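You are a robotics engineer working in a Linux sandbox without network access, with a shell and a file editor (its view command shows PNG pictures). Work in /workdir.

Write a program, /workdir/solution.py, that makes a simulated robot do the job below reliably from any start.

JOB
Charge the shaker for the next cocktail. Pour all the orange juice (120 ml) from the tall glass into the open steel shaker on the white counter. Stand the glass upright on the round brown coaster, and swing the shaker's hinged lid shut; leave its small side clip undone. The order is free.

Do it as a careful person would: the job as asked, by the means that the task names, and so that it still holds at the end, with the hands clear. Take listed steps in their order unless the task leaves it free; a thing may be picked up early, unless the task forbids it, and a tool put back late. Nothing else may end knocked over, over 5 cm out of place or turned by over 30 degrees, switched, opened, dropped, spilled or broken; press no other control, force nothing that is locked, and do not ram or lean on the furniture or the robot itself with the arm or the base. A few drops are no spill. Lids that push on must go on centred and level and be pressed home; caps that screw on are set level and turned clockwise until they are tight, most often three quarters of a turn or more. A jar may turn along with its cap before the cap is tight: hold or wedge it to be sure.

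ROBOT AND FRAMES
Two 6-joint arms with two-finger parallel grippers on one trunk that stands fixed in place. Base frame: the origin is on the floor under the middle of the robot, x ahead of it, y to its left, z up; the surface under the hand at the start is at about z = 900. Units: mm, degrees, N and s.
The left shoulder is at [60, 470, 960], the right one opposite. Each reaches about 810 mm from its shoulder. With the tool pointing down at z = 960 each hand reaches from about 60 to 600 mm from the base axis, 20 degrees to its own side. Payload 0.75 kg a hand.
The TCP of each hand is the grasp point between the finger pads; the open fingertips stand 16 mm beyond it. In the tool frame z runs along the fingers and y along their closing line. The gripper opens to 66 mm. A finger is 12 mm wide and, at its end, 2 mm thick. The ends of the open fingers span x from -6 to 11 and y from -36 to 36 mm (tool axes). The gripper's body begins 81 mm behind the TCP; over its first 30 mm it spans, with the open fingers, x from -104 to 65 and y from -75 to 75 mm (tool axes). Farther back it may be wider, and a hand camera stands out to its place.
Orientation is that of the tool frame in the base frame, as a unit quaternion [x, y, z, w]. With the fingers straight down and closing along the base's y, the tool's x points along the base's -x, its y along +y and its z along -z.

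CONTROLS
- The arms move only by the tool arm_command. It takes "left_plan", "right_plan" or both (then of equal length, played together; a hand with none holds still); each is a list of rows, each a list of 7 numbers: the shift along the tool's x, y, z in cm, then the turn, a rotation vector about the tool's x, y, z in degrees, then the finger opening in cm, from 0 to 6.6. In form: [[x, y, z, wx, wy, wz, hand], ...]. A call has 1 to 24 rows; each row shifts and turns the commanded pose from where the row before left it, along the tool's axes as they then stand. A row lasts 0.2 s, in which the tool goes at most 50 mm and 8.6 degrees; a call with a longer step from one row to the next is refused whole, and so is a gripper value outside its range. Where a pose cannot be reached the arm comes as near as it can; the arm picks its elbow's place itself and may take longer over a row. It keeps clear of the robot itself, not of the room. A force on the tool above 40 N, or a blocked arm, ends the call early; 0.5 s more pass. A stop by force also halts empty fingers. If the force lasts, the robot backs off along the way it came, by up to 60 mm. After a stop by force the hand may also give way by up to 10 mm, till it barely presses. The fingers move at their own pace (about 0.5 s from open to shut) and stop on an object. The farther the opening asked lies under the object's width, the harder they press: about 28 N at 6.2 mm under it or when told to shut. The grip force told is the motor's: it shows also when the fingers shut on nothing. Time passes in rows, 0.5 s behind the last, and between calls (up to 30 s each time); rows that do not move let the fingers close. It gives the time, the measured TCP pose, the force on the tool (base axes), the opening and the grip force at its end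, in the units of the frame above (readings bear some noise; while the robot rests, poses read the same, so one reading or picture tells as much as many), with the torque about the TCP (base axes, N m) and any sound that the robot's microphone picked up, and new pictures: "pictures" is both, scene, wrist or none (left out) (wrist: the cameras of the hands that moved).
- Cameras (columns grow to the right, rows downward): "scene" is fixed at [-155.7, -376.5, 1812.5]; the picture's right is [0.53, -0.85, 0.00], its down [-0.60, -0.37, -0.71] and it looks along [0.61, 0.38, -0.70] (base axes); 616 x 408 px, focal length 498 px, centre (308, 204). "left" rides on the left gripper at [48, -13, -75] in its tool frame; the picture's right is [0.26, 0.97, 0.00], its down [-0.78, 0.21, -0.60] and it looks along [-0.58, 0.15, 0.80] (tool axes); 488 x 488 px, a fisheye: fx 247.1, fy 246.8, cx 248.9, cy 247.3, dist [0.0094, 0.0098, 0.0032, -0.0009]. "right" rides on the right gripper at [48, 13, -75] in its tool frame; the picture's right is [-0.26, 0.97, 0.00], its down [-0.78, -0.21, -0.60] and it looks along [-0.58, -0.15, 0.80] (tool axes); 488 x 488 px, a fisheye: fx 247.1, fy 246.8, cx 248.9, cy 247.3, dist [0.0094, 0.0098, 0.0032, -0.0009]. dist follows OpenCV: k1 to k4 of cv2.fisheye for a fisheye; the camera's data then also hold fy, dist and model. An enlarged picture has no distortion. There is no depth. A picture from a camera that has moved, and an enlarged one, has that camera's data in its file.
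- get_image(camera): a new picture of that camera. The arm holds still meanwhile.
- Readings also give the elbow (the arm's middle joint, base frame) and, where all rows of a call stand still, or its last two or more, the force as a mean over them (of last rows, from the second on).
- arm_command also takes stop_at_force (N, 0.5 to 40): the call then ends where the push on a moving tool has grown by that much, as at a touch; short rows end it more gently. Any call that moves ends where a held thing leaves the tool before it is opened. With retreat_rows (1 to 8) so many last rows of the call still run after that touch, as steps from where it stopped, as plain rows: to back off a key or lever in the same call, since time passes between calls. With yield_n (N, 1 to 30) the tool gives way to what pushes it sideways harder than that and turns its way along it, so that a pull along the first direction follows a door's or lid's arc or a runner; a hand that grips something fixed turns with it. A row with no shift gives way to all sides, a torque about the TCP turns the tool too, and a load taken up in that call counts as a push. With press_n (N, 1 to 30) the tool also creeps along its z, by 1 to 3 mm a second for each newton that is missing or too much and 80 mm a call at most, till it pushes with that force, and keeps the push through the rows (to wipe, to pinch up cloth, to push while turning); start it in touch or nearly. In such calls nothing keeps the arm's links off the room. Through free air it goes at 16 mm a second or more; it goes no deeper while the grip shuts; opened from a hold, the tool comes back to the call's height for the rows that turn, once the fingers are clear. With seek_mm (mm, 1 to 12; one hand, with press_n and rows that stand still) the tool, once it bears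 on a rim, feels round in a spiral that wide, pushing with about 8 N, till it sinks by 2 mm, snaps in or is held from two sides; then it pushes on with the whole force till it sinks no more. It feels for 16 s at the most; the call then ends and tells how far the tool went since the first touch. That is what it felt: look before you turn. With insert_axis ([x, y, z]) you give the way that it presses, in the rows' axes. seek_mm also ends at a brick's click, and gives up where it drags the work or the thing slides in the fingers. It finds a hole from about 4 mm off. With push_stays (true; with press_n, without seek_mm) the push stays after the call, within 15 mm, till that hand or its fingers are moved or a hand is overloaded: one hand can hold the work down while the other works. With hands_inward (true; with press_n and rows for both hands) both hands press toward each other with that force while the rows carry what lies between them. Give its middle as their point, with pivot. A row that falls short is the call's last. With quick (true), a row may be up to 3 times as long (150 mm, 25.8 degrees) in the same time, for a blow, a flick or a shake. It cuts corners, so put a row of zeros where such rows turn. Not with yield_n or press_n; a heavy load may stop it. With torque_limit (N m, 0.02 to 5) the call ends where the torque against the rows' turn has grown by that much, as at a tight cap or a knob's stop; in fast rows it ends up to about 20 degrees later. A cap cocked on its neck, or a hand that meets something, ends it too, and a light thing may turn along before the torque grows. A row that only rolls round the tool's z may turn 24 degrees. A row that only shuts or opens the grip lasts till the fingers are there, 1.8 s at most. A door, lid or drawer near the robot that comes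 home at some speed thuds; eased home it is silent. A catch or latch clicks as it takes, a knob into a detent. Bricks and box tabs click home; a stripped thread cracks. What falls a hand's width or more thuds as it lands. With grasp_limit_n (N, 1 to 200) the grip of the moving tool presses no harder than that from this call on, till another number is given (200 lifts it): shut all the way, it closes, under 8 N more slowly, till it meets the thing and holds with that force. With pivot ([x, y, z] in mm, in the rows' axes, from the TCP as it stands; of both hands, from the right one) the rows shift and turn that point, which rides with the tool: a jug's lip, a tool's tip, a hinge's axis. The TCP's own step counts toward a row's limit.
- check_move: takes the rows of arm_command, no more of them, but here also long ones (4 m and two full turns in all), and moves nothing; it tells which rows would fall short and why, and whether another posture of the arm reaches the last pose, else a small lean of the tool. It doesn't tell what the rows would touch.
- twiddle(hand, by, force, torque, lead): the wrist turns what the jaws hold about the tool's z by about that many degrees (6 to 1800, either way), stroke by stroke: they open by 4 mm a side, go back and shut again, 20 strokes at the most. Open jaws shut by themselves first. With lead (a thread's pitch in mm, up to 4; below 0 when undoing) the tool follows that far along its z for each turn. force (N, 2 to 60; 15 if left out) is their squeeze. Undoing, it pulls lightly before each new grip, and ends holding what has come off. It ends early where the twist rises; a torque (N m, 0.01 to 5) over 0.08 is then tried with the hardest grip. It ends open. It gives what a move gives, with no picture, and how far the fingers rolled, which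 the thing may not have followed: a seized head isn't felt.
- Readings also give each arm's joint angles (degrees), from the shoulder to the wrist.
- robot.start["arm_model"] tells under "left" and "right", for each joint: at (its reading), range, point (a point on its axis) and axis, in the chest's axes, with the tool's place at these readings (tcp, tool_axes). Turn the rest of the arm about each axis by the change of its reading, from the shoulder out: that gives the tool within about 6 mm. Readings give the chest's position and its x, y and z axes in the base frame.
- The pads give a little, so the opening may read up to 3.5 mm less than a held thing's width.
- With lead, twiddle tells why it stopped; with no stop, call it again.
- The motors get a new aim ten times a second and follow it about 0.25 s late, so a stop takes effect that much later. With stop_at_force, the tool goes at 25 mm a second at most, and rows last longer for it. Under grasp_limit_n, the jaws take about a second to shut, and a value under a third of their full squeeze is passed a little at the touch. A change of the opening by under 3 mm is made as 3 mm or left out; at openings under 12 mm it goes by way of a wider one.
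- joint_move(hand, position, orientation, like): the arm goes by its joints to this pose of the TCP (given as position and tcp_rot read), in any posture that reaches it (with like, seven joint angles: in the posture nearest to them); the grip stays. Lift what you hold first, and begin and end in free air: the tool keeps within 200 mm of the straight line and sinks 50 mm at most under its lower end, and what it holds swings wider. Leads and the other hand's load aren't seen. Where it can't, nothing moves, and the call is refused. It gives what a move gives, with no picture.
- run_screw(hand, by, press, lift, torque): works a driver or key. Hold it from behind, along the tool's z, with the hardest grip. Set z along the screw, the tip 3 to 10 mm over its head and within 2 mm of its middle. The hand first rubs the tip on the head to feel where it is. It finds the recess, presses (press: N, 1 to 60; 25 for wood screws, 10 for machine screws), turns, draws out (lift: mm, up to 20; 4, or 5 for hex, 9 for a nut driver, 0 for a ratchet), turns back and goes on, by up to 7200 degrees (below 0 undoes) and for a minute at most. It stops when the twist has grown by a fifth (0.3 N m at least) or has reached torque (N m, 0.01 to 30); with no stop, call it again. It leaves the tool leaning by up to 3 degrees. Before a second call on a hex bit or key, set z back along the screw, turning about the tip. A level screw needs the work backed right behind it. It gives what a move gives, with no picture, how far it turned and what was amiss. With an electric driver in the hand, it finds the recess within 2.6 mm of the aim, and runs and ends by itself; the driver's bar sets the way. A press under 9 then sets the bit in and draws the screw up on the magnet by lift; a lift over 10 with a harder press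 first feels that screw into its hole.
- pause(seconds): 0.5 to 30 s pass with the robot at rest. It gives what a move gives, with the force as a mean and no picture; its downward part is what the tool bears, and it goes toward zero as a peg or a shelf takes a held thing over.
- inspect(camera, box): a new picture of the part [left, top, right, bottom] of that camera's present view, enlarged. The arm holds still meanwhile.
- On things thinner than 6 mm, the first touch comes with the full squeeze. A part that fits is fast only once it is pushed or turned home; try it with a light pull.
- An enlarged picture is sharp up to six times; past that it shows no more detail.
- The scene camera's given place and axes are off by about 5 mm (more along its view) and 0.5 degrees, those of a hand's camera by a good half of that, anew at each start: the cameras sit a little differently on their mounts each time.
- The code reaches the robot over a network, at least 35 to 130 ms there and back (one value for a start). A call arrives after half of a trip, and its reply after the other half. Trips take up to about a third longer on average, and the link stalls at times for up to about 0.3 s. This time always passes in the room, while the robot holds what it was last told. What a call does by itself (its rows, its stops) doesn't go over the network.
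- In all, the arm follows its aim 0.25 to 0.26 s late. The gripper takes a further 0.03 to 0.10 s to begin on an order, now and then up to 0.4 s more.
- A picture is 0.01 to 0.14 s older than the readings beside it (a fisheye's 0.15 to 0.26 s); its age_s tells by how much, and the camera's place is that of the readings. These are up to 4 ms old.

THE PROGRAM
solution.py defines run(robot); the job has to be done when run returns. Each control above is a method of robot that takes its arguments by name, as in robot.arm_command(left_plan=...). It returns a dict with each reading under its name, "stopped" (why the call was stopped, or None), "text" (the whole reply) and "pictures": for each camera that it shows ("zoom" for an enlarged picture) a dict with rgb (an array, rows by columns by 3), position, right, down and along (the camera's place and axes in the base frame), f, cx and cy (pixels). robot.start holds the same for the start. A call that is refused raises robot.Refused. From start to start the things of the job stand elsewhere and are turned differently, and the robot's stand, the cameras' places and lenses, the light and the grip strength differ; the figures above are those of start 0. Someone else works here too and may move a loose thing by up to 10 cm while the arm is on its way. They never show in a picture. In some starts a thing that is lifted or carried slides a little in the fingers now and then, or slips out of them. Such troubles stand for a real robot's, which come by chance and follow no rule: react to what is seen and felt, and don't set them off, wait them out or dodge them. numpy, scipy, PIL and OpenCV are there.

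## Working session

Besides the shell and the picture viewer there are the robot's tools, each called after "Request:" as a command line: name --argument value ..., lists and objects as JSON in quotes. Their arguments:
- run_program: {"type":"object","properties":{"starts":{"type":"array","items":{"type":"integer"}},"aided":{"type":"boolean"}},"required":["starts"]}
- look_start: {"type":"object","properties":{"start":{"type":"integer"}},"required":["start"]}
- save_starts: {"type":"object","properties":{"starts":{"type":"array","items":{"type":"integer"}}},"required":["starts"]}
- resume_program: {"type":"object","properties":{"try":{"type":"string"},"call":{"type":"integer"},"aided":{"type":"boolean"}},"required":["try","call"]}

Start 0 reads:
time: 0.0
left_position: [300.5, 469.3, 1158.3]
left_tcp_rot: [0.0, 1.0, 0.0, -0.003]
left_contact_force: [0.5, -0.9, -0.3]
left_torque: [0.0, 0.04, 0.02]
left_width: 65.9
left_gripper_force: 0.0
left_joint angles: [0.1, -19.3, 0.0, 90.8, 0.0, 108.9, 0.1]
left_elbow: [17.0, 470.0, 1262.9]
right_position: [300.3, -470.9, 1158.3]
right_tcp_rot: [0.0, 1.0, -0.001, -0.003]
right_contact_force: [0.6, 0.0, 0.1]
right_torque: [0.0, 0.0, 0.02]
right_width: 65.9
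right_gripper_force: 0.1
right_joint angles: [-0.1, -19.3, 0.0, 90.8, -0.1, 108.9, -0.2]
right_elbow: [17.0, -470.0, 1263.0]
chest position: [0.1, 0.1, 960.1]
chest axes: [[1.0, 0.0, 0.0], [0.0, 1.0, 0.0], [0.0, 0.0, 1.0]]
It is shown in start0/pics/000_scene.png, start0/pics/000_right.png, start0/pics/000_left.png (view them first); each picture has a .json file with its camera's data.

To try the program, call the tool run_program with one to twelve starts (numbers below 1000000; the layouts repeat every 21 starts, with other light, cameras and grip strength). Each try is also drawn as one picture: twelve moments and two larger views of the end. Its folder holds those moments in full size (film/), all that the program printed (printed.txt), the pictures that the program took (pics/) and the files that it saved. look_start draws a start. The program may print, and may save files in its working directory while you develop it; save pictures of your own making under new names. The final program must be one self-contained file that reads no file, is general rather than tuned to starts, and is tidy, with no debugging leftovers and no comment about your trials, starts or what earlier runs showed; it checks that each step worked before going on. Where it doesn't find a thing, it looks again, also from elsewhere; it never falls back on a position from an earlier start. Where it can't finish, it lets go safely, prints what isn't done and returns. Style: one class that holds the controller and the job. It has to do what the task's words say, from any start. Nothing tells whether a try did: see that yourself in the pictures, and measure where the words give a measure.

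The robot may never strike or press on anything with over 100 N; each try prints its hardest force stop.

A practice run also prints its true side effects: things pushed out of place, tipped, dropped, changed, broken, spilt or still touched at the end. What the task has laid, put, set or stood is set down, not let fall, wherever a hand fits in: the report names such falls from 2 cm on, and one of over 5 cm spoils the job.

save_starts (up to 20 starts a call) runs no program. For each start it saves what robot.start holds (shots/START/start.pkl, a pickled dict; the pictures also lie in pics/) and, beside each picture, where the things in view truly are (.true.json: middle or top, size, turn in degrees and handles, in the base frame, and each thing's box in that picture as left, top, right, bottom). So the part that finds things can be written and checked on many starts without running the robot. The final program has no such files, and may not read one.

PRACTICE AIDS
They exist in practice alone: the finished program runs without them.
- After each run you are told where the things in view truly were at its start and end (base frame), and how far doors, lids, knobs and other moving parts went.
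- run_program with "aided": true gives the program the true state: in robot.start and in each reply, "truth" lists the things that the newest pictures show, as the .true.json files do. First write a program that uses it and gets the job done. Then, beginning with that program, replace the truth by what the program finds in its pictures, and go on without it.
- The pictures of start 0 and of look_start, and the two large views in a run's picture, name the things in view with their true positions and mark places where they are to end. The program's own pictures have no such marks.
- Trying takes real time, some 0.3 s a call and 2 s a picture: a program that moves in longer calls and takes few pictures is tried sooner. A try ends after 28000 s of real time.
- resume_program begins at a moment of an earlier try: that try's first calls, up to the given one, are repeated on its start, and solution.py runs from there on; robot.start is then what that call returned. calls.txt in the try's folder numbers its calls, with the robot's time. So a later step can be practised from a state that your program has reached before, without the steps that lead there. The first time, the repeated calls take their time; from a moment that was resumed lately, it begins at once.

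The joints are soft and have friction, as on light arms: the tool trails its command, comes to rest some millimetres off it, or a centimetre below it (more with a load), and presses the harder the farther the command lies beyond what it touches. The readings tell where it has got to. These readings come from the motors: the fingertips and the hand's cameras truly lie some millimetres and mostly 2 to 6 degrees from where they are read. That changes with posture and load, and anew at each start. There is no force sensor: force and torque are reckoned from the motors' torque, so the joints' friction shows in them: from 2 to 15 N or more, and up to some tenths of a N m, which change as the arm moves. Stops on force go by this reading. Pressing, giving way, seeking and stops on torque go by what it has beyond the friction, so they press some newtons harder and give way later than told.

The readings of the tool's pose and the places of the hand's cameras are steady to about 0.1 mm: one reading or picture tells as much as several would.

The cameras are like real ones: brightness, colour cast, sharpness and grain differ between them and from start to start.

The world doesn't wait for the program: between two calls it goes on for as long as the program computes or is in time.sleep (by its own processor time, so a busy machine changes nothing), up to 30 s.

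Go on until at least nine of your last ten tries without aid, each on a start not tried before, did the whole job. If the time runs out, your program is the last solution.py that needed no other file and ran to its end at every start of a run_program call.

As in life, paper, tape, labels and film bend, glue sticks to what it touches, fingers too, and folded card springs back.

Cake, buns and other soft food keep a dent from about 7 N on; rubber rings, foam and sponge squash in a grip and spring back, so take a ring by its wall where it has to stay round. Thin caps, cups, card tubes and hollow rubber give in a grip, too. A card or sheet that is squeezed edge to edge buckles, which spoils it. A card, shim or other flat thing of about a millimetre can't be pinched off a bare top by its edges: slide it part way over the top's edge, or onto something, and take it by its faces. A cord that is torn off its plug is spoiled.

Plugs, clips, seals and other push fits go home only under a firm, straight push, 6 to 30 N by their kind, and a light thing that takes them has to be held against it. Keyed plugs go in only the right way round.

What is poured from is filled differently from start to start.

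```bash
cd /workdir && ls -laR . | head -50 && cat start0/pics/*.json && nproc && free -g && python3 -c "import cv2, scipy, numpy; print(cv2.__version__, scipy.__version__, numpy.__version__)"; python3 --version; pip list 2>/dev/null
```

```text
.:
total 16
drwxr-xr-x  4 agent agent 4096 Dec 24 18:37 .
drwxr-xr-x 22 root  root  4096 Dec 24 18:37 ..
drwxr-xr-x  2 agent agent 4096 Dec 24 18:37 pics
drwxr-xr-x  3 agent agent 4096 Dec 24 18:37 start0

./pics:
total 8
drwxr-xr-x 2 agent agent 4096 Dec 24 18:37 .
drwxr-xr-x 4 agent agent 4096 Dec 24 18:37 ..

./start0:
total 12
drwxr-xr-x 3 agent agent 4096 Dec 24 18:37 .
drwxr-xr-x 4 agent agent 4096 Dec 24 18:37 ..
drwxr-xr-x 2 agent agent 4096 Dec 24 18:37 pics

./start0/pics:
total 916
drwxr-xr-x 2 agent agent   4096 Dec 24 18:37 .
drwxr-xr-x 3 agent agent   4096 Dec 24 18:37 ..
-rw-r--r-- 1 agent agent    272 Jan  1  1970 000_left.json
-rw-r--r-- 1 agent agent 256945 Jan  1  1970 000_left.png
-rw-r--r-- 1 agent agent    272 Jan  1  1970 000_right.json
-rw-r--r-- 1 agent agent 314410 Jan  1  1970 000_right.png
-rw-r--r-- 1 agent agent    198 Jan  1  1970 000_scene.json
-rw-r--r-- 1 agent agent 342587 Jan  1  1970 000_scene.png
{"position": [253.4, 457.5, 1233.2], "right": [-0.2573, 0.9664, 0.0018], "down": [0.7787, 0.2063, 0.5926], "along": [0.5723, 0.1539, -0.8054], "f": 247.1, "cx": 248.9, "cy": 247.3, "fy": 246.8, "dist": [0.0094, 0.0098, 0.0032, -0.0009], "model": "fisheye", "age_s": 0.165}{"position": [252.7, -457.8, 1233.9], "right": [0.2555, 0.9668, -0.0028], "down": [0.7797, -0.2044, 0.592], "along": [0.5718, -0.1534, -0.806], "f": 247.1, "cx": 248.9, "cy": 247.3, "fy": 246.8, "dist": [0.0094, 0.0098, 0.0032, -0.0009], "model": "fisheye", "age_s": 0.16}{"position": [-155.7, -376.5, 1812.5], "right": [0.5266, -0.8501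, 0.0], "down": [-0.5953, -0.3688, -0.7139], "along": [0.6069, 0.3759, -0.7003], "f": 498.3, "cx": 308.0, "cy": 204.0, "age_s": 0.021}2
               total        used        free      shared  buff/cache   available
Mem:               3           0           3           0           0           3
Swap:              0           0           0
4.12.0 1.16.1 2.3.5
Python 3.13.15
```

View /workdir/start0/pics/000_scene.png

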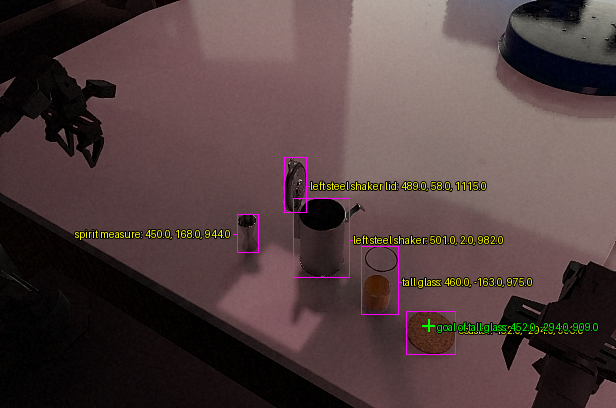

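View /workdir/start0/pics/000_right.png

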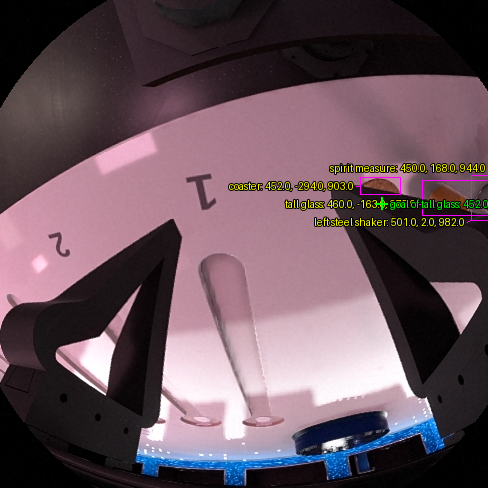

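View /workdir/start0/pics/000_left.png

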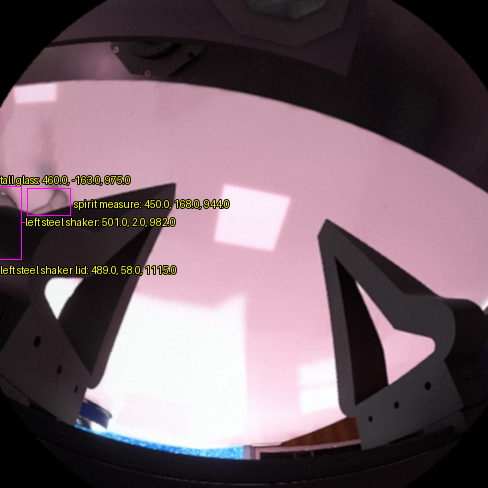

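Request:
save_starts --starts '[0,1,2,3,4,5,6,7,8,9,10,11,12,13,14,15,16,17,18,19]'

```text
shots/0: start.pkl, pics/000_scene.true.json, pics/000_right.true.json, pics/000_left.true.json
shots/1: start.pkl, pics/000_scene.true.json, pics/000_right.true.json, pics/000_left.true.json
shots/2: start.pkl, pics/000_scene.true.json, pics/000_right.true.json, pics/000_left.true.json
shots/3: start.pkl, pics/000_scene.true.json, pics/000_right.true.json, pics/000_left.true.json
shots/4: start.pkl, pics/000_scene.true.json, pics/000_right.true.json, pics/000_left.true.json
shots/5: start.pkl, pics/000_scene.true.json, pics/000_right.true.json, pics/000_left.true.json
shots/6: start.pkl, pics/000_scene.true.json, pics/000_right.true.json, pics/000_left.true.json
shots/7: start.pkl, pics/000_scene.true.json, pics/000_right.true.json, pics/000_left.true.json
shots/8: start.pkl, pics/000_scene.true.json, pics/000_right.true.json, pics/000_left.true.json
shots/9: start.pkl, pics/000_scene.true.json, pics/000_right.true.json, pics/000_left.true.json
shots/10: start.pkl, pics/000_scene.true.json, pics/000_right.true.json, pics/000_left.true.json
shots/11: start.pkl, pics/000_scene.true.json, pics/000_right.true.json, pics/000_left.true.json
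shots/12: start.pkl, pics/000_scene.true.json, pics/000_right.true.json, pics/000_left.true.json
shots/13: start.pkl, pics/000_scene.true.json, pics/000_right.true.json, pics/000_left.true.json
shots/14: start.pkl, pics/000_scene.true.json, pics/000_right.true.json, pics/000_left.true.json
shots/15: start.pkl, pics/000_scene.true.json, pics/000_right.true.json, pics/000_left.true.json
shots/16: start.pkl, pics/000_scene.true.json, pics/000_right.true.json, pics/000_left.true.json
shots/17: start.pkl, pics/000_scene.true.json, pics/000_right.true.json, pics/000_left.true.json
shots/18: start.pkl, pics/000_scene.true.json, pics/000_right.true.json, pics/000_left.true.json
shots/19: start.pkl, pics/000_scene.true.json, pics/000_right.true.json, pics/000_left.true.json
```

Request:
save_starts --starts '[20,21,22,23,24,25,26,27,28,29,30,31,32,33,34,35,36,37,38,39]'

```text
shots/20: start.pkl, pics/000_scene.true.json, pics/000_right.true.json, pics/000_left.true.json
shots/21: start.pkl, pics/000_scene.true.json, pics/000_right.true.json, pics/000_left.true.json
shots/22: start.pkl, pics/000_scene.true.json, pics/000_right.true.json, pics/000_left.true.json
shots/23: start.pkl, pics/000_scene.true.json, pics/000_right.true.json, pics/000_left.true.json
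shots/24: start.pkl, pics/000_scene.true.json, pics/000_right.true.json, pics/000_left.true.json
shots/25: start.pkl, pics/000_scene.true.json, pics/000_right.true.json, pics/000_left.true.json
shots/26: start.pkl, pics/000_scene.true.json, pics/000_right.true.json, pics/000_left.true.json
shots/27: start.pkl, pics/000_scene.true.json, pics/000_right.true.json, pics/000_left.true.json
shots/28: start.pkl, pics/000_scene.true.json, pics/000_right.true.json, pics/000_left.true.json
shots/29: start.pkl, pics/000_scene.true.json, pics/000_right.true.json, pics/000_left.true.json
shots/30: start.pkl, pics/000_scene.true.json, pics/000_right.true.json, pics/000_left.true.json
shots/31: start.pkl, pics/000_scene.true.json, pics/000_right.true.json, pics/000_left.true.json
shots/32: start.pkl, pics/000_scene.true.json, pics/000_right.true.json, pics/000_left.true.json
shots/33: start.pkl, pics/000_scene.true.json, pics/000_right.true.json, pics/000_left.true.json
shots/34: start.pkl, pics/000_scene.true.json, pics/000_right.true.json, pics/000_left.true.json
shots/35: start.pkl, pics/000_scene.true.json, pics/000_right.true.json, pics/000_left.true.json
shots/36: start.pkl, pics/000_scene.true.json, pics/000_right.true.json, pics/000_left.true.json
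shots/37: start.pkl, pics/000_scene.true.json, pics/000_right.true.json, pics/000_left.true.json
shots/38: start.pkl, pics/000_scene.true.json, pics/000_right.true.json, pics/000_left.true.json
shots/39: start.pkl, pics/000_scene.true.json, pics/000_right.true.json, pics/000_left.true.json
```

```bash
cd /workdir && ls shots/0 shots/0/pics && cat shots/0/pics/000_scene.true.json; echo; python3 -c "
import pickle, pprint
s=pickle.load(open('shots/0/start.pkl','rb'))
for k,v in s.items():
    if k=='pictures':
        for c,p in v.items():
            print(c,{kk:(vv if kk!='rgb' else vv.shape) for kk,vv in p.items()})
    else:
        print(k, ':'); pprint.pprint(v, width=200)
"
```

```text
shots/0:
pics
start.pkl

shots/0/pics:
000_left.json
000_left.png
000_left.true.json
000_right.json
000_right.png
000_right.true.json
000_scene.json
000_scene.png
000_scene.true.json
{"time_s": 0.0, "things": [{"name": "tall glass", "centre": [460.0, -163.0, 975.0], "size": [64.0, 62.0, 150.0], "yaw": -169.0, "tilt": 0, "foot_top_z": [900.0, 1050.0], "box": [361, 246, 398, 314]}, {"name": "left steel shaker", "centre": [501.0, 2.0, 982.0], "size": [105.0, 117.0, 164.0], "yaw": 12.0, "tilt": 0, "foot_top_z": [900.0, 1064.0], "box": [293, 198, 349, 277]}, {"name": "coaster", "centre": [452.0, -294.0, 903.0], "size": [100.0, 100.0, 6.0], "yaw": -42.0, "tilt": 0, "foot_top_z": [900.0, 906.0], "box": [406, 311, 455, 354]}, {"name": "left steel shaker lid", "centre": [489.0, 58.0, 1115.0], "handles": [[487.0, 64.0, 1177.0]], "moves": "turns", "axis": [-0.98, -0.21, 0.0], "pivot": [490.0, 53.0, 1058.0], "now": 95.0, "shut_open": [0.0, 105.0], "box": [284, 157, 306, 212]}, {"name": "spirit measure", "centre": [450.0, 168.0, 944.0], "size": [44.0, 42.0, 88.0], "yaw": -90.0, "tilt": 0, "foot_top_z":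 [900.0, 988.0], "box": [237, 214, 258, 252]}]}
stopped :
None
text :
('time: 0.0\n'
 'left_position: [300.5, 469.3, 1158.3]\n'
 'left_tcp_rot: [0.0, 1.0, 0.0, -0.003]\n'
 'left_contact_force: [0.5, -0.9, -0.3]\n'
 'left_torque: [0.0, 0.04, 0.02]\n'
 'left_width: 65.9\n'
 'left_gripper_force: 0.0\n'
 'left_joint angles: [0.1, -19.3, 0.0, 90.8, 0.0, 108.9, 0.1]\n'
 'left_elbow: [17.0, 470.0, 1262.9]\n'
 'right_position: [300.3, -470.9, 1158.3]\n'
 'right_tcp_rot: [0.0, 1.0, -0.001, -0.003]\n'
 'right_contact_force: [0.6, 0.0, 0.1]\n'
 'right_torque: [0.0, 0.0, 0.02]\n'
 'right_width: 65.9\n'
 'right_gripper_force: 0.1\n'
 'right_joint angles: [-0.1, -19.3, 0.0, 90.8, -0.1, 108.9, -0.2]\n'
 'right_elbow: [17.0, -470.0, 1263.0]\n'
 'chest position: [0.1, 0.1, 960.1]\n'
 'chest axes: [[1.0, 0.0, 0.0], [0.0, 1.0, 0.0], [0.0, 0.0, 1.0]]')
time :
0.0
left_position :
[300.5, 469.3, 1158.3]
left_tcp_rot :
[0.0, 1.0, 0.0, -0.003]
left_contact_force :
[0.5, -0.9, -0.3]
left_torque :
[0.0, 0.04, 0.02]
left_width :
65.9
left_gripper_force :
0.0
left_joint angles :
[0.1, -19.3, 0.0, 90.8, 0.0, 108.9, 0.1]
left_elbow :
[17.0, 470.0, 1262.9]
right_position :
[300.3, -470.9, 1158.3]
right_tcp_rot :
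[0.0, 1.0, -0.001, -0.003]
right_contact_force :
[0.6, 0.0, 0.1]
right_torque :
[0.0, 0.0, 0.02]
right_width :
65.9
right_gripper_force :
0.1
right_joint angles :
[-0.1, -19.3, 0.0, 90.8, -0.1, 108.9, -0.2]
right_elbow :
[17.0, -470.0, 1263.0]
chest position :
[0.1, 0.1, 960.1]
chest axes :
[[1.0, 0.0, 0.0], [0.0, 1.0, 0.0], [0.0, 0.0, 1.0]]
scene {'position': array([-155.7, -376.5, 1812.5]), 'right': array([ 0.5266, -0.8501,  0.    ]), 'down': array([-0.5953, -0.3688, -0.7139]), 'along': array([ 0.6069,  0.3759, -0.7003]), 'f': 498.3, 'cx': 308.0, 'cy': 204.0, 'age_s': 0.021, 'rgb': (408, 616, 3)}
right {'position': array([ 252.7, -457.8, 1233.9]), 'right': array([ 0.2555,  0.9668, -0.0028]), 'down': array([ 0.7797, -0.2044,  0.592 ]), 'along': array([ 0.5718, -0.1534, -0.806 ]), 'f': 247.1, 'cx': 248.9, 'cy': 247.3, 'fy': 246.8, 'dist': array([ 0.0094,  0.0098,  0.0032, -0.0009]), 'model': 'fisheye', 'age_s': 0.16, 'rgb': (488, 488, 3)}
left {'position': array([ 253.4,  457.5, 1233.2]), 'right': array([-0.2573,  0.9664,  0.0018]), 'down': array([0.7787, 0.2063, 0.5926]), 'along': array([ 0.5723,  0.1539, -0.8054]), 'f': 247.1, 'cx': 248.9, 'cy': 247.3, 'fy': 246.8, 'dist': array([ 0.0094,  0.0098,  0.0032, -0.0009]), 'model': 'fisheye', 'age_s': 0.165, 'rgb': (488, 488, 3)}
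arm_model :
{'left': {'at': [0.11, -19.31, 0.0, 90.8, 0.03, 108.85, 0.12],
          'axis': [[0.0, 0.0, -1.0], [0.0019, 1.0, 0.0], [0.0, 0.0, 0.0], [0.0019, 1.0, 0.0], [-0.9483, 0.0018, -0.3175], [0.0021, 1.0, -0.0005], [0.006, 0.0005, 1.0]],
          'point': [[60.0, 470.0, -48.1], [60.0, 470.0, 0.0], [60.0, 470.0, 0.0], [17.0, 470.1, 302.8], [206.7, 469.7, 366.3], [301.5, 469.5, 398.1], [300.9, 469.5, 293.3]],
          'range': [[-175.0, 175.0], [-104.0, 70.0], [0.0, 0.0], [2.0, 178.0], [-175.0, 175.0], [-105.0, 126.0], [-175.0, 175.0]],
          'slides': [False, False, False, False, False, False, False],
          'tcp': [300.4, 469.4, 198.3],
          'tool_axes': [[-1.0, -0.0009, 0.0052], [-0.0009, 1.0, -0.0005], [-0.0052, -0.0005, -1.0]]},
 'right': {'at': [-0.08, -19.28, 0.0, 90.78, -0.1, 108.9, -0.18],
           'axis': [[0.0, 0.0, 1.0], [0.0014, 1.0, 0.0], [0.0, 0.0, 0.0], [0.0014, 1.0, 0.0], [0.9483, -0.0013, 0.3174], [0.002, 1.0, -0.0016], [-0.0068, -0.0016, -1.0]],
           'point': [[60.0, -470.0, -48.0], [60.0, -470.0, 0.0], [60.0, -470.0, 0.0], [17.1, -469.9, 302.8], [206.8, -470.2, 366.3], [301.6, -470.3, 398.1], [300.9, -470.5, 293.3]],
           'range': [[-175.0, 175.0], [-104.0, 70.0], [0.0, 0.0], [2.0, 178.0], [-175.0, 175.0], [-105.0, 126.0], [-175.0, 175.0]],
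           'slides': [False, False, False, False, False, False, False],
           'tcp': [300.3, -470.7, 198.3],
           'tool_axes': [[-1.0, -0.0004, 0.006], [-0.0004, 1.0, -0.0016], [-0.006, -0.0016, -1.0]]}}
```

```bash
cd /workdir && mkdir -p dev view && cat > dev/summ.py <<'E'
import json,pickle,sys
import numpy as np
for s in range(40):
    t=json.load(open(f'shots/{s}/pics/000_scene.true.json'))
    st=pickle.load(open(f'shots/{s}/start.pkl','rb'))
    print('==',s, 'cam',st['pictures']['scene']['position'], st['pictures']['scene']['f'], 'chest',st['chest position'], 'L',st['left_position'],'R',st['right_position'])
    for th in t['things']:
        if 'pivot' in th:
            print('   ',th['name'],th['centre'],'h',th['handles'],'ax',th['axis'],'piv',th['pivot'],'now',th['now'],th['shut_open'])
        else:
            print('   ',th['name'],th['centre'],th['size'],th['yaw'],th['foot_top_z'])
E
python3 dev/summ.py | head -150
```

```text
== 0 cam [-155.7 -376.5 1812.5] 498.3 chest [0.1, 0.1, 960.1] L [300.5, 469.3, 1158.3] R [300.3, -470.9, 1158.3]
    tall glass [460.0, -163.0, 975.0] [64.0, 62.0, 150.0] -169.0 [900.0, 1050.0]
    left steel shaker [501.0, 2.0, 982.0] [105.0, 117.0, 164.0] 12.0 [900.0, 1064.0]
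    coaster [452.0, -294.0, 903.0] [100.0, 100.0, 6.0] -42.0 [900.0, 906.0]
    left steel shaker lid [489.0, 58.0, 1115.0] h [[487.0, 64.0, 1177.0]] ax [-0.98, -0.21, 0.0] piv [490.0, 53.0, 1058.0] now 95.0 [0.0, 105.0]
    spirit measure [450.0, 168.0, 944.0] [44.0, 42.0, 88.0] -90.0 [900.0, 988.0]
== 1 cam [ 369.6  543.3 1910.8] 560.5 chest [-0.2, 0.2, 960.0] L [300.3, 470.3, 1157.9] R [300.7, -470.0, 1158.4]
    tall glass [375.0, 77.0, 975.0] [64.0, 62.0, 150.0] 72.0 [900.0, 1050.0]
    left steel shaker [501.0, 122.0, 982.0] [105.0, 117.0, 164.0] -164.0 [900.0, 1064.0]
    coaster [558.0, -136.0, 903.0] [100.0, 100.0, 6.0] -168.0 [900.0, 906.0]
    left steel shaker lid [516.0, 67.0, 1115.0] h [[518.0, 61.0, 1177.0]] ax [0.96, 0.28, 0.0] piv [515.0, 72.0, 1058.0] now 95.0 [0.0, 105.0]
    spirit measure [450.0, 400.0, 944.0] [44.0, 42.0, 88.0] -90.0 [900.0, 988.0]
    left steel shaker clip [438.0, 171.0, 1039.0] h [[424.0, 181.0, 1043.0]] ax [-0.59, -0.81, 0.0] piv [455.0, 159.0, 1025.0] now 50.0 [0.0, 50.0]
== 2 cam [ 915.5 -101.2 1987.1] 419.7 chest [-0.0, 0.0, 959.9] L [300.3, 470.8, 1157.9] R [300.5, -470.7, 1158.4]
    tall glass [383.0, -288.0, 975.0] [64.0, 62.0, 150.0] 50.0 [900.0, 1050.0]
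    left steel shaker [349.0, 24.0, 982.0] [105.0, 117.0, 164.0] 46.0 [900.0, 1064.0]
    coaster [559.0, -337.0, 903.0] [100.0, 100.0, 6.0] -58.0 [900.0, 906.0]
    left steel shaker lid [309.0, 64.0, 1115.0] h [[304.0, 68.0, 1177.0]] ax [-0.7, -0.71, 0.0] piv [312.0, 60.0, 1058.0] now 95.0 [0.0, 105.0]
    spirit measure [450.0, 236.0, 944.0] [44.0, 42.0, 88.0] -90.0 [900.0, 988.0]
== 3 cam [ 173.2 -556.1 1874.5] 560.5 chest [-0.0, -0.1, 959.9] L [300.2, 469.9, 1158.2] R [300.1, -470.5, 1158.4]
    tall glass [357.0, -114.0, 975.0] [64.0, 62.0, 150.0] 1.0 [900.0, 1050.0]
    left steel shaker [516.0, 50.0, 982.0] [105.0, 117.0, 164.0] 145.0 [900.0, 1064.0]
    coaster [581.0, -225.0, 903.0] [100.0, 100.0, 6.0] 54.0 [900.0, 906.0]
    left steel shaker lid [483.0, 5.0, 1115.0] h [[479.0, -1.0, 1177.0]] ax [0.82, -0.58, 0.0] piv [486.0, 8.0, 1058.0] now 95.0 [0.0, 105.0]
    spirit measure [404.0, 200.0, 944.0] [44.0, 42.0, 88.0] -90.0 [900.0, 988.0]
    left steel shaker clip [515.0, 130.0, 1039.0] h [[515.0, 148.0, 1043.0]] ax [-1.0, -0.05, 0.0] piv [516.0, 109.0, 1025.0] now 50.0 [0.0, 50.0]
== 4 cam [ 351.4 -745.8 2210.6] 560.5 chest [0.2, -0.2, 959.9] L [300.3, 469.6, 1158.0] R [300.3, -470.5, 1158.3]
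    tall glass [474.0, -72.0, 975.0] [64.0, 62.0, 150.0] -108.0 [900.0, 1050.0]
    left steel shaker [598.0, 224.0, 982.0] [105.0, 117.0, 164.0] -93.0 [900.0, 1064.0]
    coaster [613.0, -137.0, 903.0] [100.0, 100.0, 6.0] -170.0 [900.0, 906.0]
    left steel shaker lid [654.0, 221.0, 1115.0] h [[660.0, 221.0, 1177.0]] ax [0.05, 1.0, 0.0] piv [649.0, 221.0, 1058.0] now 95.0 [0.0, 105.0]
    spirit measure [500.0, 347.0, 944.0] [44.0, 42.0, 88.0] -90.0 [900.0, 988.0]
    left steel shaker clip [531.0, 181.0, 1039.0] h [[516.0, 170.0, 1043.0]] ax [0.58, -0.82, 0.0] piv [548.0, 192.0, 1025.0] now 50.0 [0.0, 50.0]
== 5 cam [ 765.4 -472.1 1860.8] 400.6 chest [0.0, 0.1, 960.0] L [300.7, 470.4, 1158.1] R [300.5, -470.4, 1158.2]
    tall glass [513.0, -53.0, 975.0] [64.0, 62.0, 150.0] 66.0 [900.0, 1050.0]
    left steel shaker [380.0, 123.0, 982.0] [105.0, 117.0, 164.0] 176.0 [900.0, 1064.0]
    coaster [579.0, -179.0, 903.0] [100.0, 100.0, 6.0] 18.0 [900.0, 906.0]
    left steel shaker lid [376.0, 67.0, 1115.0] h [[376.0, 61.0, 1177.0]] ax [1.0, -0.06, 0.0] piv [376.0, 72.0, 1058.0] now 95.0 [0.0, 105.0]
    spirit measure [450.0, 393.0, 944.0] [44.0, 42.0, 88.0] -90.0 [900.0, 988.0]
    left steel shaker clip [338.0, 191.0, 1039.0] h [[328.0, 205.0, 1043.0]] ax [-0.83, -0.56, 0.0] piv [349.0, 174.0, 1025.0] now 50.0 [0.0, 50.0]
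== 6 cam [ 649.1 -542.6 1949. ] 413.6 chest [-0.1, 0.0, 960.0] L [300.4, 469.4, 1157.9] R [300.5, -470.5, 1158.5]
    tall glass [362.0, -203.0, 975.0] [64.0, 62.0, 150.0] -108.0 [900.0, 1050.0]
    left steel shaker [431.0, -78.0, 982.0] [105.0, 117.0, 164.0] -163.0 [900.0, 1064.0]
    coaster [504.0, -375.0, 903.0] [100.0, 100.0, 6.0] 16.0 [900.0, 906.0]
    left steel shaker lid [447.0, -132.0, 1115.0] h [[449.0, -139.0, 1177.0]] ax [0.96, 0.29, 0.0] piv [445.0, -128.0, 1058.0] now 95.0 [0.0, 105.0]
    spirit measure [331.0, 200.0, 944.0] [44.0, 42.0, 88.0] -90.0 [900.0, 988.0]
== 7 cam [ 830.4  650.5 1767.6] 560.5 chest [0.1, 0.1, 959.9] L [300.3, 469.9, 1158.1] R [300.6, -470.2, 1158.5]
    tall glass [427.0, -235.0, 975.0] [64.0, 62.0, 150.0] -11.0 [900.0, 1050.0]
    left steel shaker [443.0, 17.0, 982.0] [105.0, 117.0, 164.0] 142.0 [900.0, 1064.0]
    coaster [468.0, -416.0, 903.0] [100.0, 100.0, 6.0] -176.0 [900.0, 906.0]
    left steel shaker lid [408.0, -28.0, 1115.0] h [[404.0, -33.0, 1177.0]] ax [0.79, -0.61, 0.0] piv [411.0, -24.0, 1058.0] now 95.0 [0.0, 105.0]
    left steel shaker clip [446.0, 96.0, 1039.0] h [[446.0, 114.0, 1043.0]] ax [-1.0, 0.0, 0.0] piv [446.0, 75.0, 1025.0] now 50.0 [0.0, 50.0]
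    spirit measure [500.0, 164.0, 944.0] [44.0, 42.0, 88.0] -90.0 [900.0, 988.0]
== 8 cam [ 201.6 -811.2 2194. ] 560.5 chest [-0.1, 0.1, 960.0] L [300.4, 470.5, 1158.0] R [300.6, -469.7, 1158.1]
    tall glass [317.0, -151.0, 975.0] [64.0, 62.0, 150.0] 26.0 [900.0, 1050.0]
    left steel shaker [431.0, 165.0, 982.0] [105.0, 117.0, 164.0] -81.0 [900.0, 1064.0]
    coaster [630.0, -286.0, 903.0] [100.0, 100.0, 6.0] -1.0 [900.0, 906.0]
    left steel shaker lid [486.0, 174.0, 1115.0] h [[493.0, 175.0, 1177.0]] ax [-0.16, 0.99, 0.0] piv [481.0, 173.0, 1058.0] now 95.0 [0.0, 105.0]
    spirit measure [450.0, 282.0, 944.0] [44.0, 42.0, 88.0] -90.0 [900.0, 988.0]
    left steel shaker clip [374.0, 109.0, 1039.0] h [[362.0, 96.0, 1043.0]] ax [0.73, -0.68, 0.0] piv [388.0, 124.0, 1025.0] now 50.0 [0.0, 50.0]
== 9 cam [-106.  -393.7 1915.3] 560.5 chest [-0.2, 0.1, 960.1] L [300.1, 470.3, 1158.6] R [300.8, -469.8, 1158.4]
    tall glass [401.0, -250.0, 975.0] [64.0, 62.0, 150.0] 148.0 [900.0, 1050.0]
    left steel shaker [329.0, 92.0, 982.0] [105.0, 117.0, 164.0] 84.0 [900.0, 1064.0]
    coaster [635.0, -231.0, 903.0] [100.0, 100.0, 6.0] 162.0 [900.0, 906.0]
    left steel shaker lid [273.0, 98.0, 1115.0] h [[267.0, 98.0, 1177.0]] ax [-0.11, -0.99, 0.0] piv [278.0, 97.0, 1058.0] now 95.0 [0.0, 105.0]
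    left steel shaker clip [399.0, 131.0, 1039.0] h [[414.0, 140.0, 1043.0]] ax [-0.53, 0.85, 0.0] piv [381.0, 120.0, 1025.0] now 50.0 [0.0, 50.0]
    spirit measure [450.0, 201.0, 944.0] [44.0, 42.0, 88.0] -90.0 [900.0, 988.0]
== 10 cam [ -30.5  596.1 1732. ] 439.5 chest [0.1, -0.0, 959.9] L [300.2, 470.0, 1158.2] R [300.4, -470.4, 1158.2]
    tall glass [587.0, -73.0, 975.0] [64.0, 62.0, 150.0] -159.0 [900.0, 1050.0]
    left steel shaker [532.0, 97.0, 982.0] [105.0, 117.0, 164.0] -76.0 [900.0, 1064.0]
    coaster [421.0, -149.0, 903.0] [100.0, 100.0, 6.0] -98.0 [900.0, 906.0]
    left steel shaker lid [587.0, 111.0, 1115.0] h [[593.0, 113.0, 1177.0]] ax [-0.25, 0.97, 0.0] piv [582.0, 110.0, 1058.0] now 95.0 [0.0, 105.0]
    spirit measure [450.0, 325.0, 944.0] [44.0, 42.0, 88.0] -90.0 [900.0, 988.0]
== 11 cam [ 825.1 -477.5 1828.5] 377.5 chest [0.0, 0.1, 960.0] L [300.4, 470.2, 1158.3] R [300.5, -470.3, 1158.7]
    tall glass [560.0, -107.0, 975.0] [64.0, 62.0, 150.0] 35.0 [900.0, 1050.0]
    left steel shaker [354.0, 50.0, 982.0] [105.0, 117.0, 164.0] -132.0 [900.0, 1064.0]
    coaster [502.0, -296.0, 903.0] [100.0, 100.0, 6.0] -56.0 [900.0, 906.0]
    left steel shaker lid [396.0, 13.0, 1115.0] h [[401.0, 8.0, 1177.0]] ax [0.67, 0.75, 0.0] piv [393.0, 16.0, 1058.0] now 95.0 [0.0, 105.0]
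    spirit measure [450.0, 240.0, 944.0] [44.0, 42.0, 88.0] -90.0 [900.0, 988.0]
    left steel shaker clip [275.0, 59.0, 1039.0] h [[258.0, 60.0, 1043.0]] ax [-0.06, -1.0, 0.0] piv [296.0, 58.0, 1025.0] now 50.0 [0.0, 50.0]
== 12 cam [ 848.2 -420.8 1952. ] 407.8 chest [0.1, -0.2, 960.0] L [300.2, 470.1, 1158.3] R [300.5, -470.3, 1158.8]
    tall glass [392.0, -120.0, 975.0] [64.0, 62.0, 150.0] 50.0 [900.0, 1050.0]
    left steel shaker [493.0, 67.0, 982.0] [105.0, 117.0, 164.0] -130.0 [900.0, 1064.0]
    coaster [545.0, -387.0, 903.0] [100.0, 100.0, 6.0] 171.0 [900.0, 906.0]
    left steel shaker lid [536.0, 31.0, 1115.0] h [[541.0, 27.0, 1177.0]] ax [0.65, 0.76, 0.0] piv [532.0, 34.0, 1058.0] now 95.0 [0.0, 105.0]
    spirit measure [364.0, 200.0, 944.0] [44.0, 42.0, 88.0] -90.0 [900.0, 988.0]
    left steel shaker clip [414.0, 74.0, 1039.0] h [[396.0, 75.0, 1043.0]] ax [-0.04, -1.0, 0.0] piv [435.0, 73.0, 1025.0] now 50.0 [0.0, 50.0]
== 13 cam [ 865.5 -483.6 1798.3] 440.2 chest [0.2, -0.0, 960.1] L [300.1, 470.5, 1157.6] R [300.4, -470.0, 1158.9]
    tall glass [586.0, -156.0, 975.0] [64.0, 62.0, 150.0] 72.0 [900.0, 1050.0]
    left steel shaker [549.0, 34.0, 982.0] [105.0, 117.0, 164.0] 60.0 [900.0, 1064.0]
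    coaster [409.0, -288.0, 903.0] [100.0, 100.0, 6.0] -33.0 [900.0, 906.0]
    left steel shaker lid [500.0, 62.0, 1115.0] h [[494.0, 65.0, 1177.0]] ax [-0.49, -0.87, 0.0] piv [504.0, 59.0, 1058.0] now 95.0 [0.0, 105.0]
    spirit measure [450.0, 251.0, 944.0] [44.0, 42.0, 88.0] -90.0 [900.0, 988.0]
== 14 cam [-158.4  564.3 1710.4] 508.4 chest [-0.0, 0.0, 959.9] L [299.9, 470.4, 1158.0] R [300.3, -469.9, 1158.5]
    tall glass [323.0, -145.0, 975.0] [64.0, 62.0, 150.0] -4.0 [900.0, 1050.0]
    left steel shaker [469.0, 82.0, 982.0] [105.0, 117.0, 164.0] -80.0 [900.0, 1064.0]
    coaster [558.0, -242.0, 903.0] [100.0, 100.0, 6.0] -72.0 [900.0, 906.0]
    left steel shaker lid [524.0, 92.0, 1115.0] h [[530.0, 93.0, 1177.0]] ax [-0.18, 0.98, 0.0] piv [519.0, 91.0, 1058.0] now 95.0 [0.0, 105.0]
    spirit measure [380.0, 300.0, 944.0] [44.0, 42.0, 88.0] -90.0 [900.0, 988.0]
== 15 cam [ 311.2 -617.4 1887.1] 476.8 chest [0.1, 0.2, 960.2] L [300.2, 469.5, 1158.1] R [300.5, -469.5, 1158.5]
    tall glass [432.0, -181.0, 975.0] [64.0, 62.0, 150.0] -52.0 [900.0, 1050.0]
    left steel shaker [406.0, -22.0, 982.0] [105.0, 117.0, 164.0] 171.0 [900.0, 1064.0]
    coaster [617.0, -299.0, 903.0] [100.0, 100.0, 6.0] 94.0 [900.0, 906.0]
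    left steel shaker lid [397.0, -77.0, 1115.0] h [[397.0, -84.0, 1177.0]] ax [0.99, -0.15, 0.0] piv [398.0, -72.0, 1058.0] now 95.0 [0.0, 105.0]
    spirit measure [500.0, 213.0, 944.0] [44.0, 42.0, 88.0] -90.0 [900.0, 988.0]
    left steel shaker clip [370.0, 49.0, 1039.0] h [[362.0, 65.0, 1043.0]] ax [-0.87, -0.49, 0.0] piv [380.0, 32.0, 1025.0] now 50.0 [0.0, 50.0]
== 16 cam [ 452.8 -508.4 1914.4] 415.7 chest [0.2, 0.1, 960.0] L [300.8, 470.3, 1158.0] R [300.4, -470.3, 1158.4]
    tall glass [461.0, -55.0, 975.0] [64.0, 62.0, 150.0] -86.0 [900.0, 1050.0]
    left steel shaker [408.0, 73.0, 982.0] [105.0, 117.0, 164.0] -12.0 [900.0, 1064.0]
    coaster [418.0, -250.0, 903.0] [100.0, 100.0, 6.0] -71.0 [900.0, 906.0]
    left steel shaker lid [420.0, 129.0, 1115.0] h [[422.0, 135.0, 1177.0]] ax [-0.98, 0.21, 0.0] piv [419.0, 124.0, 1058.0] now 95.0 [0.0, 105.0]
    spirit measure [423.0, 350.0, 944.0] [44.0, 42.0, 88.0] -90.0 [900.0, 988.0]
== 17 cam [2270.1  -50.4 2332.7] 560.5 chest [0.0, 0.0, 959.9] L [300.2, 470.3, 1158.1] R [300.4, -469.8, 1158.3]
    tall glass [308.0, -136.0, 975.0] [64.0, 62.0, 150.0] -177.0 [900.0, 1050.0]
    left steel shaker [401.0, -1.0, 982.0] [105.0, 117.0, 164.0] -123.0 [900.0, 1064.0]
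    coaster [455.0, -437.0, 903.0] [100.0, 100.0, 6.0] -149.0 [900.0, 906.0]
    left steel shaker lid [448.0, -32.0, 1115.0] h [[453.0, -35.0, 1177.0]] ax [0.54, 0.84, 0.0] piv [444.0, -29.0, 1058.0] now 95.0 [0.0, 105.0]
    spirit measure [353.0, 200.0, 944.0] [44.0, 42.0, 88.0] -90.0 [900.0, 988.0]
== 18 cam [ 408.5 -611.5 1892.9] 461.2 chest [-0.0, 0.0, 959.9] L [300.4, 469.9, 1157.7] R [300.5, -470.3, 1158.6]
    tall glass [468.0, -248.0, 975.0] [64.0, 62.0, 150.0] 150.0 [900.0, 1050.0]
    left steel shaker [491.0, 66.0, 982.0] [105.0, 117.0, 164.0] 168.0 [900.0, 1064.0]
    coaster [648.0, -302.0, 903.0] [100.0, 100.0, 6.0] -9.0 [900.0, 906.0]
    left steel shaker lid [478.0, 10.0, 1115.0] h [[477.0, 4.0, 1177.0]] ax [0.98, -0.21, 0.0] piv [480.0, 15.0, 1058.0] now 95.0 [0.0, 105.0]
    spirit measure [450.0, 293.0, 944.0] [44.0, 42.0, 88.0] -90.0 [900.0, 988.0]
    left steel shaker clip [460.0, 139.0, 1039.0] h [[452.0, 155.0, 1043.0]] ax [-0.9, -0.43, 0.0] piv [468.0, 120.0, 1025.0] now 50.0 [0.0, 50.0]
== 19 cam [ 995.2    8.6 1795.6] 488.2 chest [-0.1, -0.1, 959.9] L [300.5, 470.5, 1157.9] R [300.4, -470.0, 1158.4]
    tall glass [547.0, 30.0, 975.0] [64.0, 62.0, 150.0] -109.0 [900.0, 1050.0]
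    left steel shaker [363.0, 128.0, 982.0] [105.0, 117.0, 164.0] -140.0 [900.0, 1064.0]
    coaster [484.0, -94.0, 903.0] [100.0, 100.0, 6.0] -126.0 [900.0, 906.0]
    left steel shaker lid [399.0, 84.0, 1115.0] h [[403.0, 79.0, 1177.0]] ax [0.77, 0.64, 0.0] piv [396.0, 88.0, 1058.0] now 95.0 [0.0, 105.0]
    spirit measure [450.0, 348.0, 944.0] [44.0, 42.0, 88.0] -90.0 [900.0, 988.0]
    left steel shaker clip [286.0, 148.0, 1039.0] h [[268.0, 151.0, 1043.0]] ax [-0.21, -0.98, 0.0] piv [306.0, 143.0, 1025.0] now 50.0 [0.0, 50.0]
== 20 cam [ 463.1 -775.4 1708.8] 393.9 chest [-0.0, 0.1, 960.1] L [300.1, 470.3, 1157.9] R [300.3, -470.0, 1158.7]
    tall glass [403.0, -187.0, 975.0] [64.0, 62.0, 150.0] 79.0 [900.0, 1050.0]
    left steel shaker [367.0, 39.0, 982.0] [105.0, 117.0, 164.0] -20.0 [900.0, 1064.0]
    coaster [583.0, -277.0, 903.0] [100.0, 100.0, 6.0] -101.0 [900.0, 906.0]
    left steel shaker lid [387.0, 92.0, 1115.0] h [[389.0, 98.0, 1177.0]] ax [-0.94, 0.35, 0.0] piv [385.0, 87.0, 1058.0] now 95.0 [0.0, 105.0]
    spirit measure [382.0, 200.0, 944.0] [44.0, 42.0, 88.0] -90.0 [900.0, 988.0]
== 21 cam [-203.7 -562.2 1600.9] 508.2 chest [-0.0, 0.1, 960.0] L [300.6, 469.4, 1158.3] R [300.2, -470.7, 1158.3]
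    tall glass [460.0, -163.0, 975.0] [64.0, 62.0, 150.0] -169.0 [900.0, 1050.0]
    left steel shaker [501.0, 2.0, 982.0] [105.0, 117.0, 164.0] 12.0 [900.0, 1064.0]
    coaster [452.0, -294.0, 903.0] [100.0, 100.0, 6.0] -42.0 [900.0, 906.0]
    left steel shaker lid [489.0, 58.0, 1115.0] h [[487.0, 64.0, 1177.0]] ax [-0.98, -0.21, 0.0] piv [490.0, 53.0, 1058.0] now 95.0 [0.0, 105.0]
    spirit measure [450.0, 168.0, 944.0] [44.0, 42.0, 88.0] -90.0 [900.0, 988.0]
== 22 cam [ 983.5  761.4 1981.1] 560.5 chest [-0.1, 0.0, 960.0] L [300.3, 470.3, 1158.1] R [300.5, -469.9, 1158.1]
    tall glass [375.0, 77.0, 975.0] [64.0, 62.0, 150.0] 72.0 [900.0, 1050.0]
    left steel shaker [501.0, 122.0, 982.0] [105.0, 117.0, 164.0] -164.0 [900.0, 1064.0]
    coaster [558.0, -136.0, 903.0] [100.0, 100.0, 6.0] -168.0 [900.0, 906.0]
    left steel shaker lid [516.0, 67.0, 1115.0] h [[518.0, 61.0, 1177.0]] ax [0.96, 0.28, 0.0] piv [515.0, 72.0, 1058.0] now 95.0 [0.0, 105.0]
    spirit measure [450.0, 400.0, 944.0] [44.0, 42.0, 88.0] -90.0 [900.0, 988.0]Traceback (most recent call last):
  File "/workdir/dev/summ.py", line 11, in <module>
    print('   ',th['name'],th['centre'],th['size'],th['yaw'],th['foot_top_z'])
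    ~~~~~^^^^^^^^^^^^^^^^^^^^^^^^^^^^^^^^^^^^^^^^^^^^^^^^^^^^^^^^^^^^^^^^^^^^^
BrokenPipeError: [Errno 32] Broken pipe
```

```bash
cd /workdir && cat > dev/mont.py <<'E'
import sys,cv2,numpy as np
def mont(ims,cols):
    h=max(i.shape[0] for i in ims); w=max(i.shape[1] for i in ims)
    rows=(len(ims)+cols-1)//cols
    M=np.zeros((rows*h,cols*w,3),np.uint8)
    for k,i in enumerate(ims):
        M[k//cols*h:k//cols*h+i.shape[0],k%cols*w:k%cols*w+i.shape[1]]=i
    return M
if __name__=='__main__':
    import pickle
    for name,rng in (('a',range(0,9)),('b',range(9,21))):
        ims=[]
        for s in rng:
            st=pickle.load(open(f'shots/{s}/start.pkl','rb'))
            im=st['pictures']['scene']['rgb'][:,:,::-1].copy()
            cv2.putText(im,str(s),(5,25),0,0.9,(0,255,0),2)
            ims.append(im)
        cv2.imwrite(f'view/scenes_{name}.png',mont(ims,3))
E
python3 dev/mont.py
```

```text
(no output)
```

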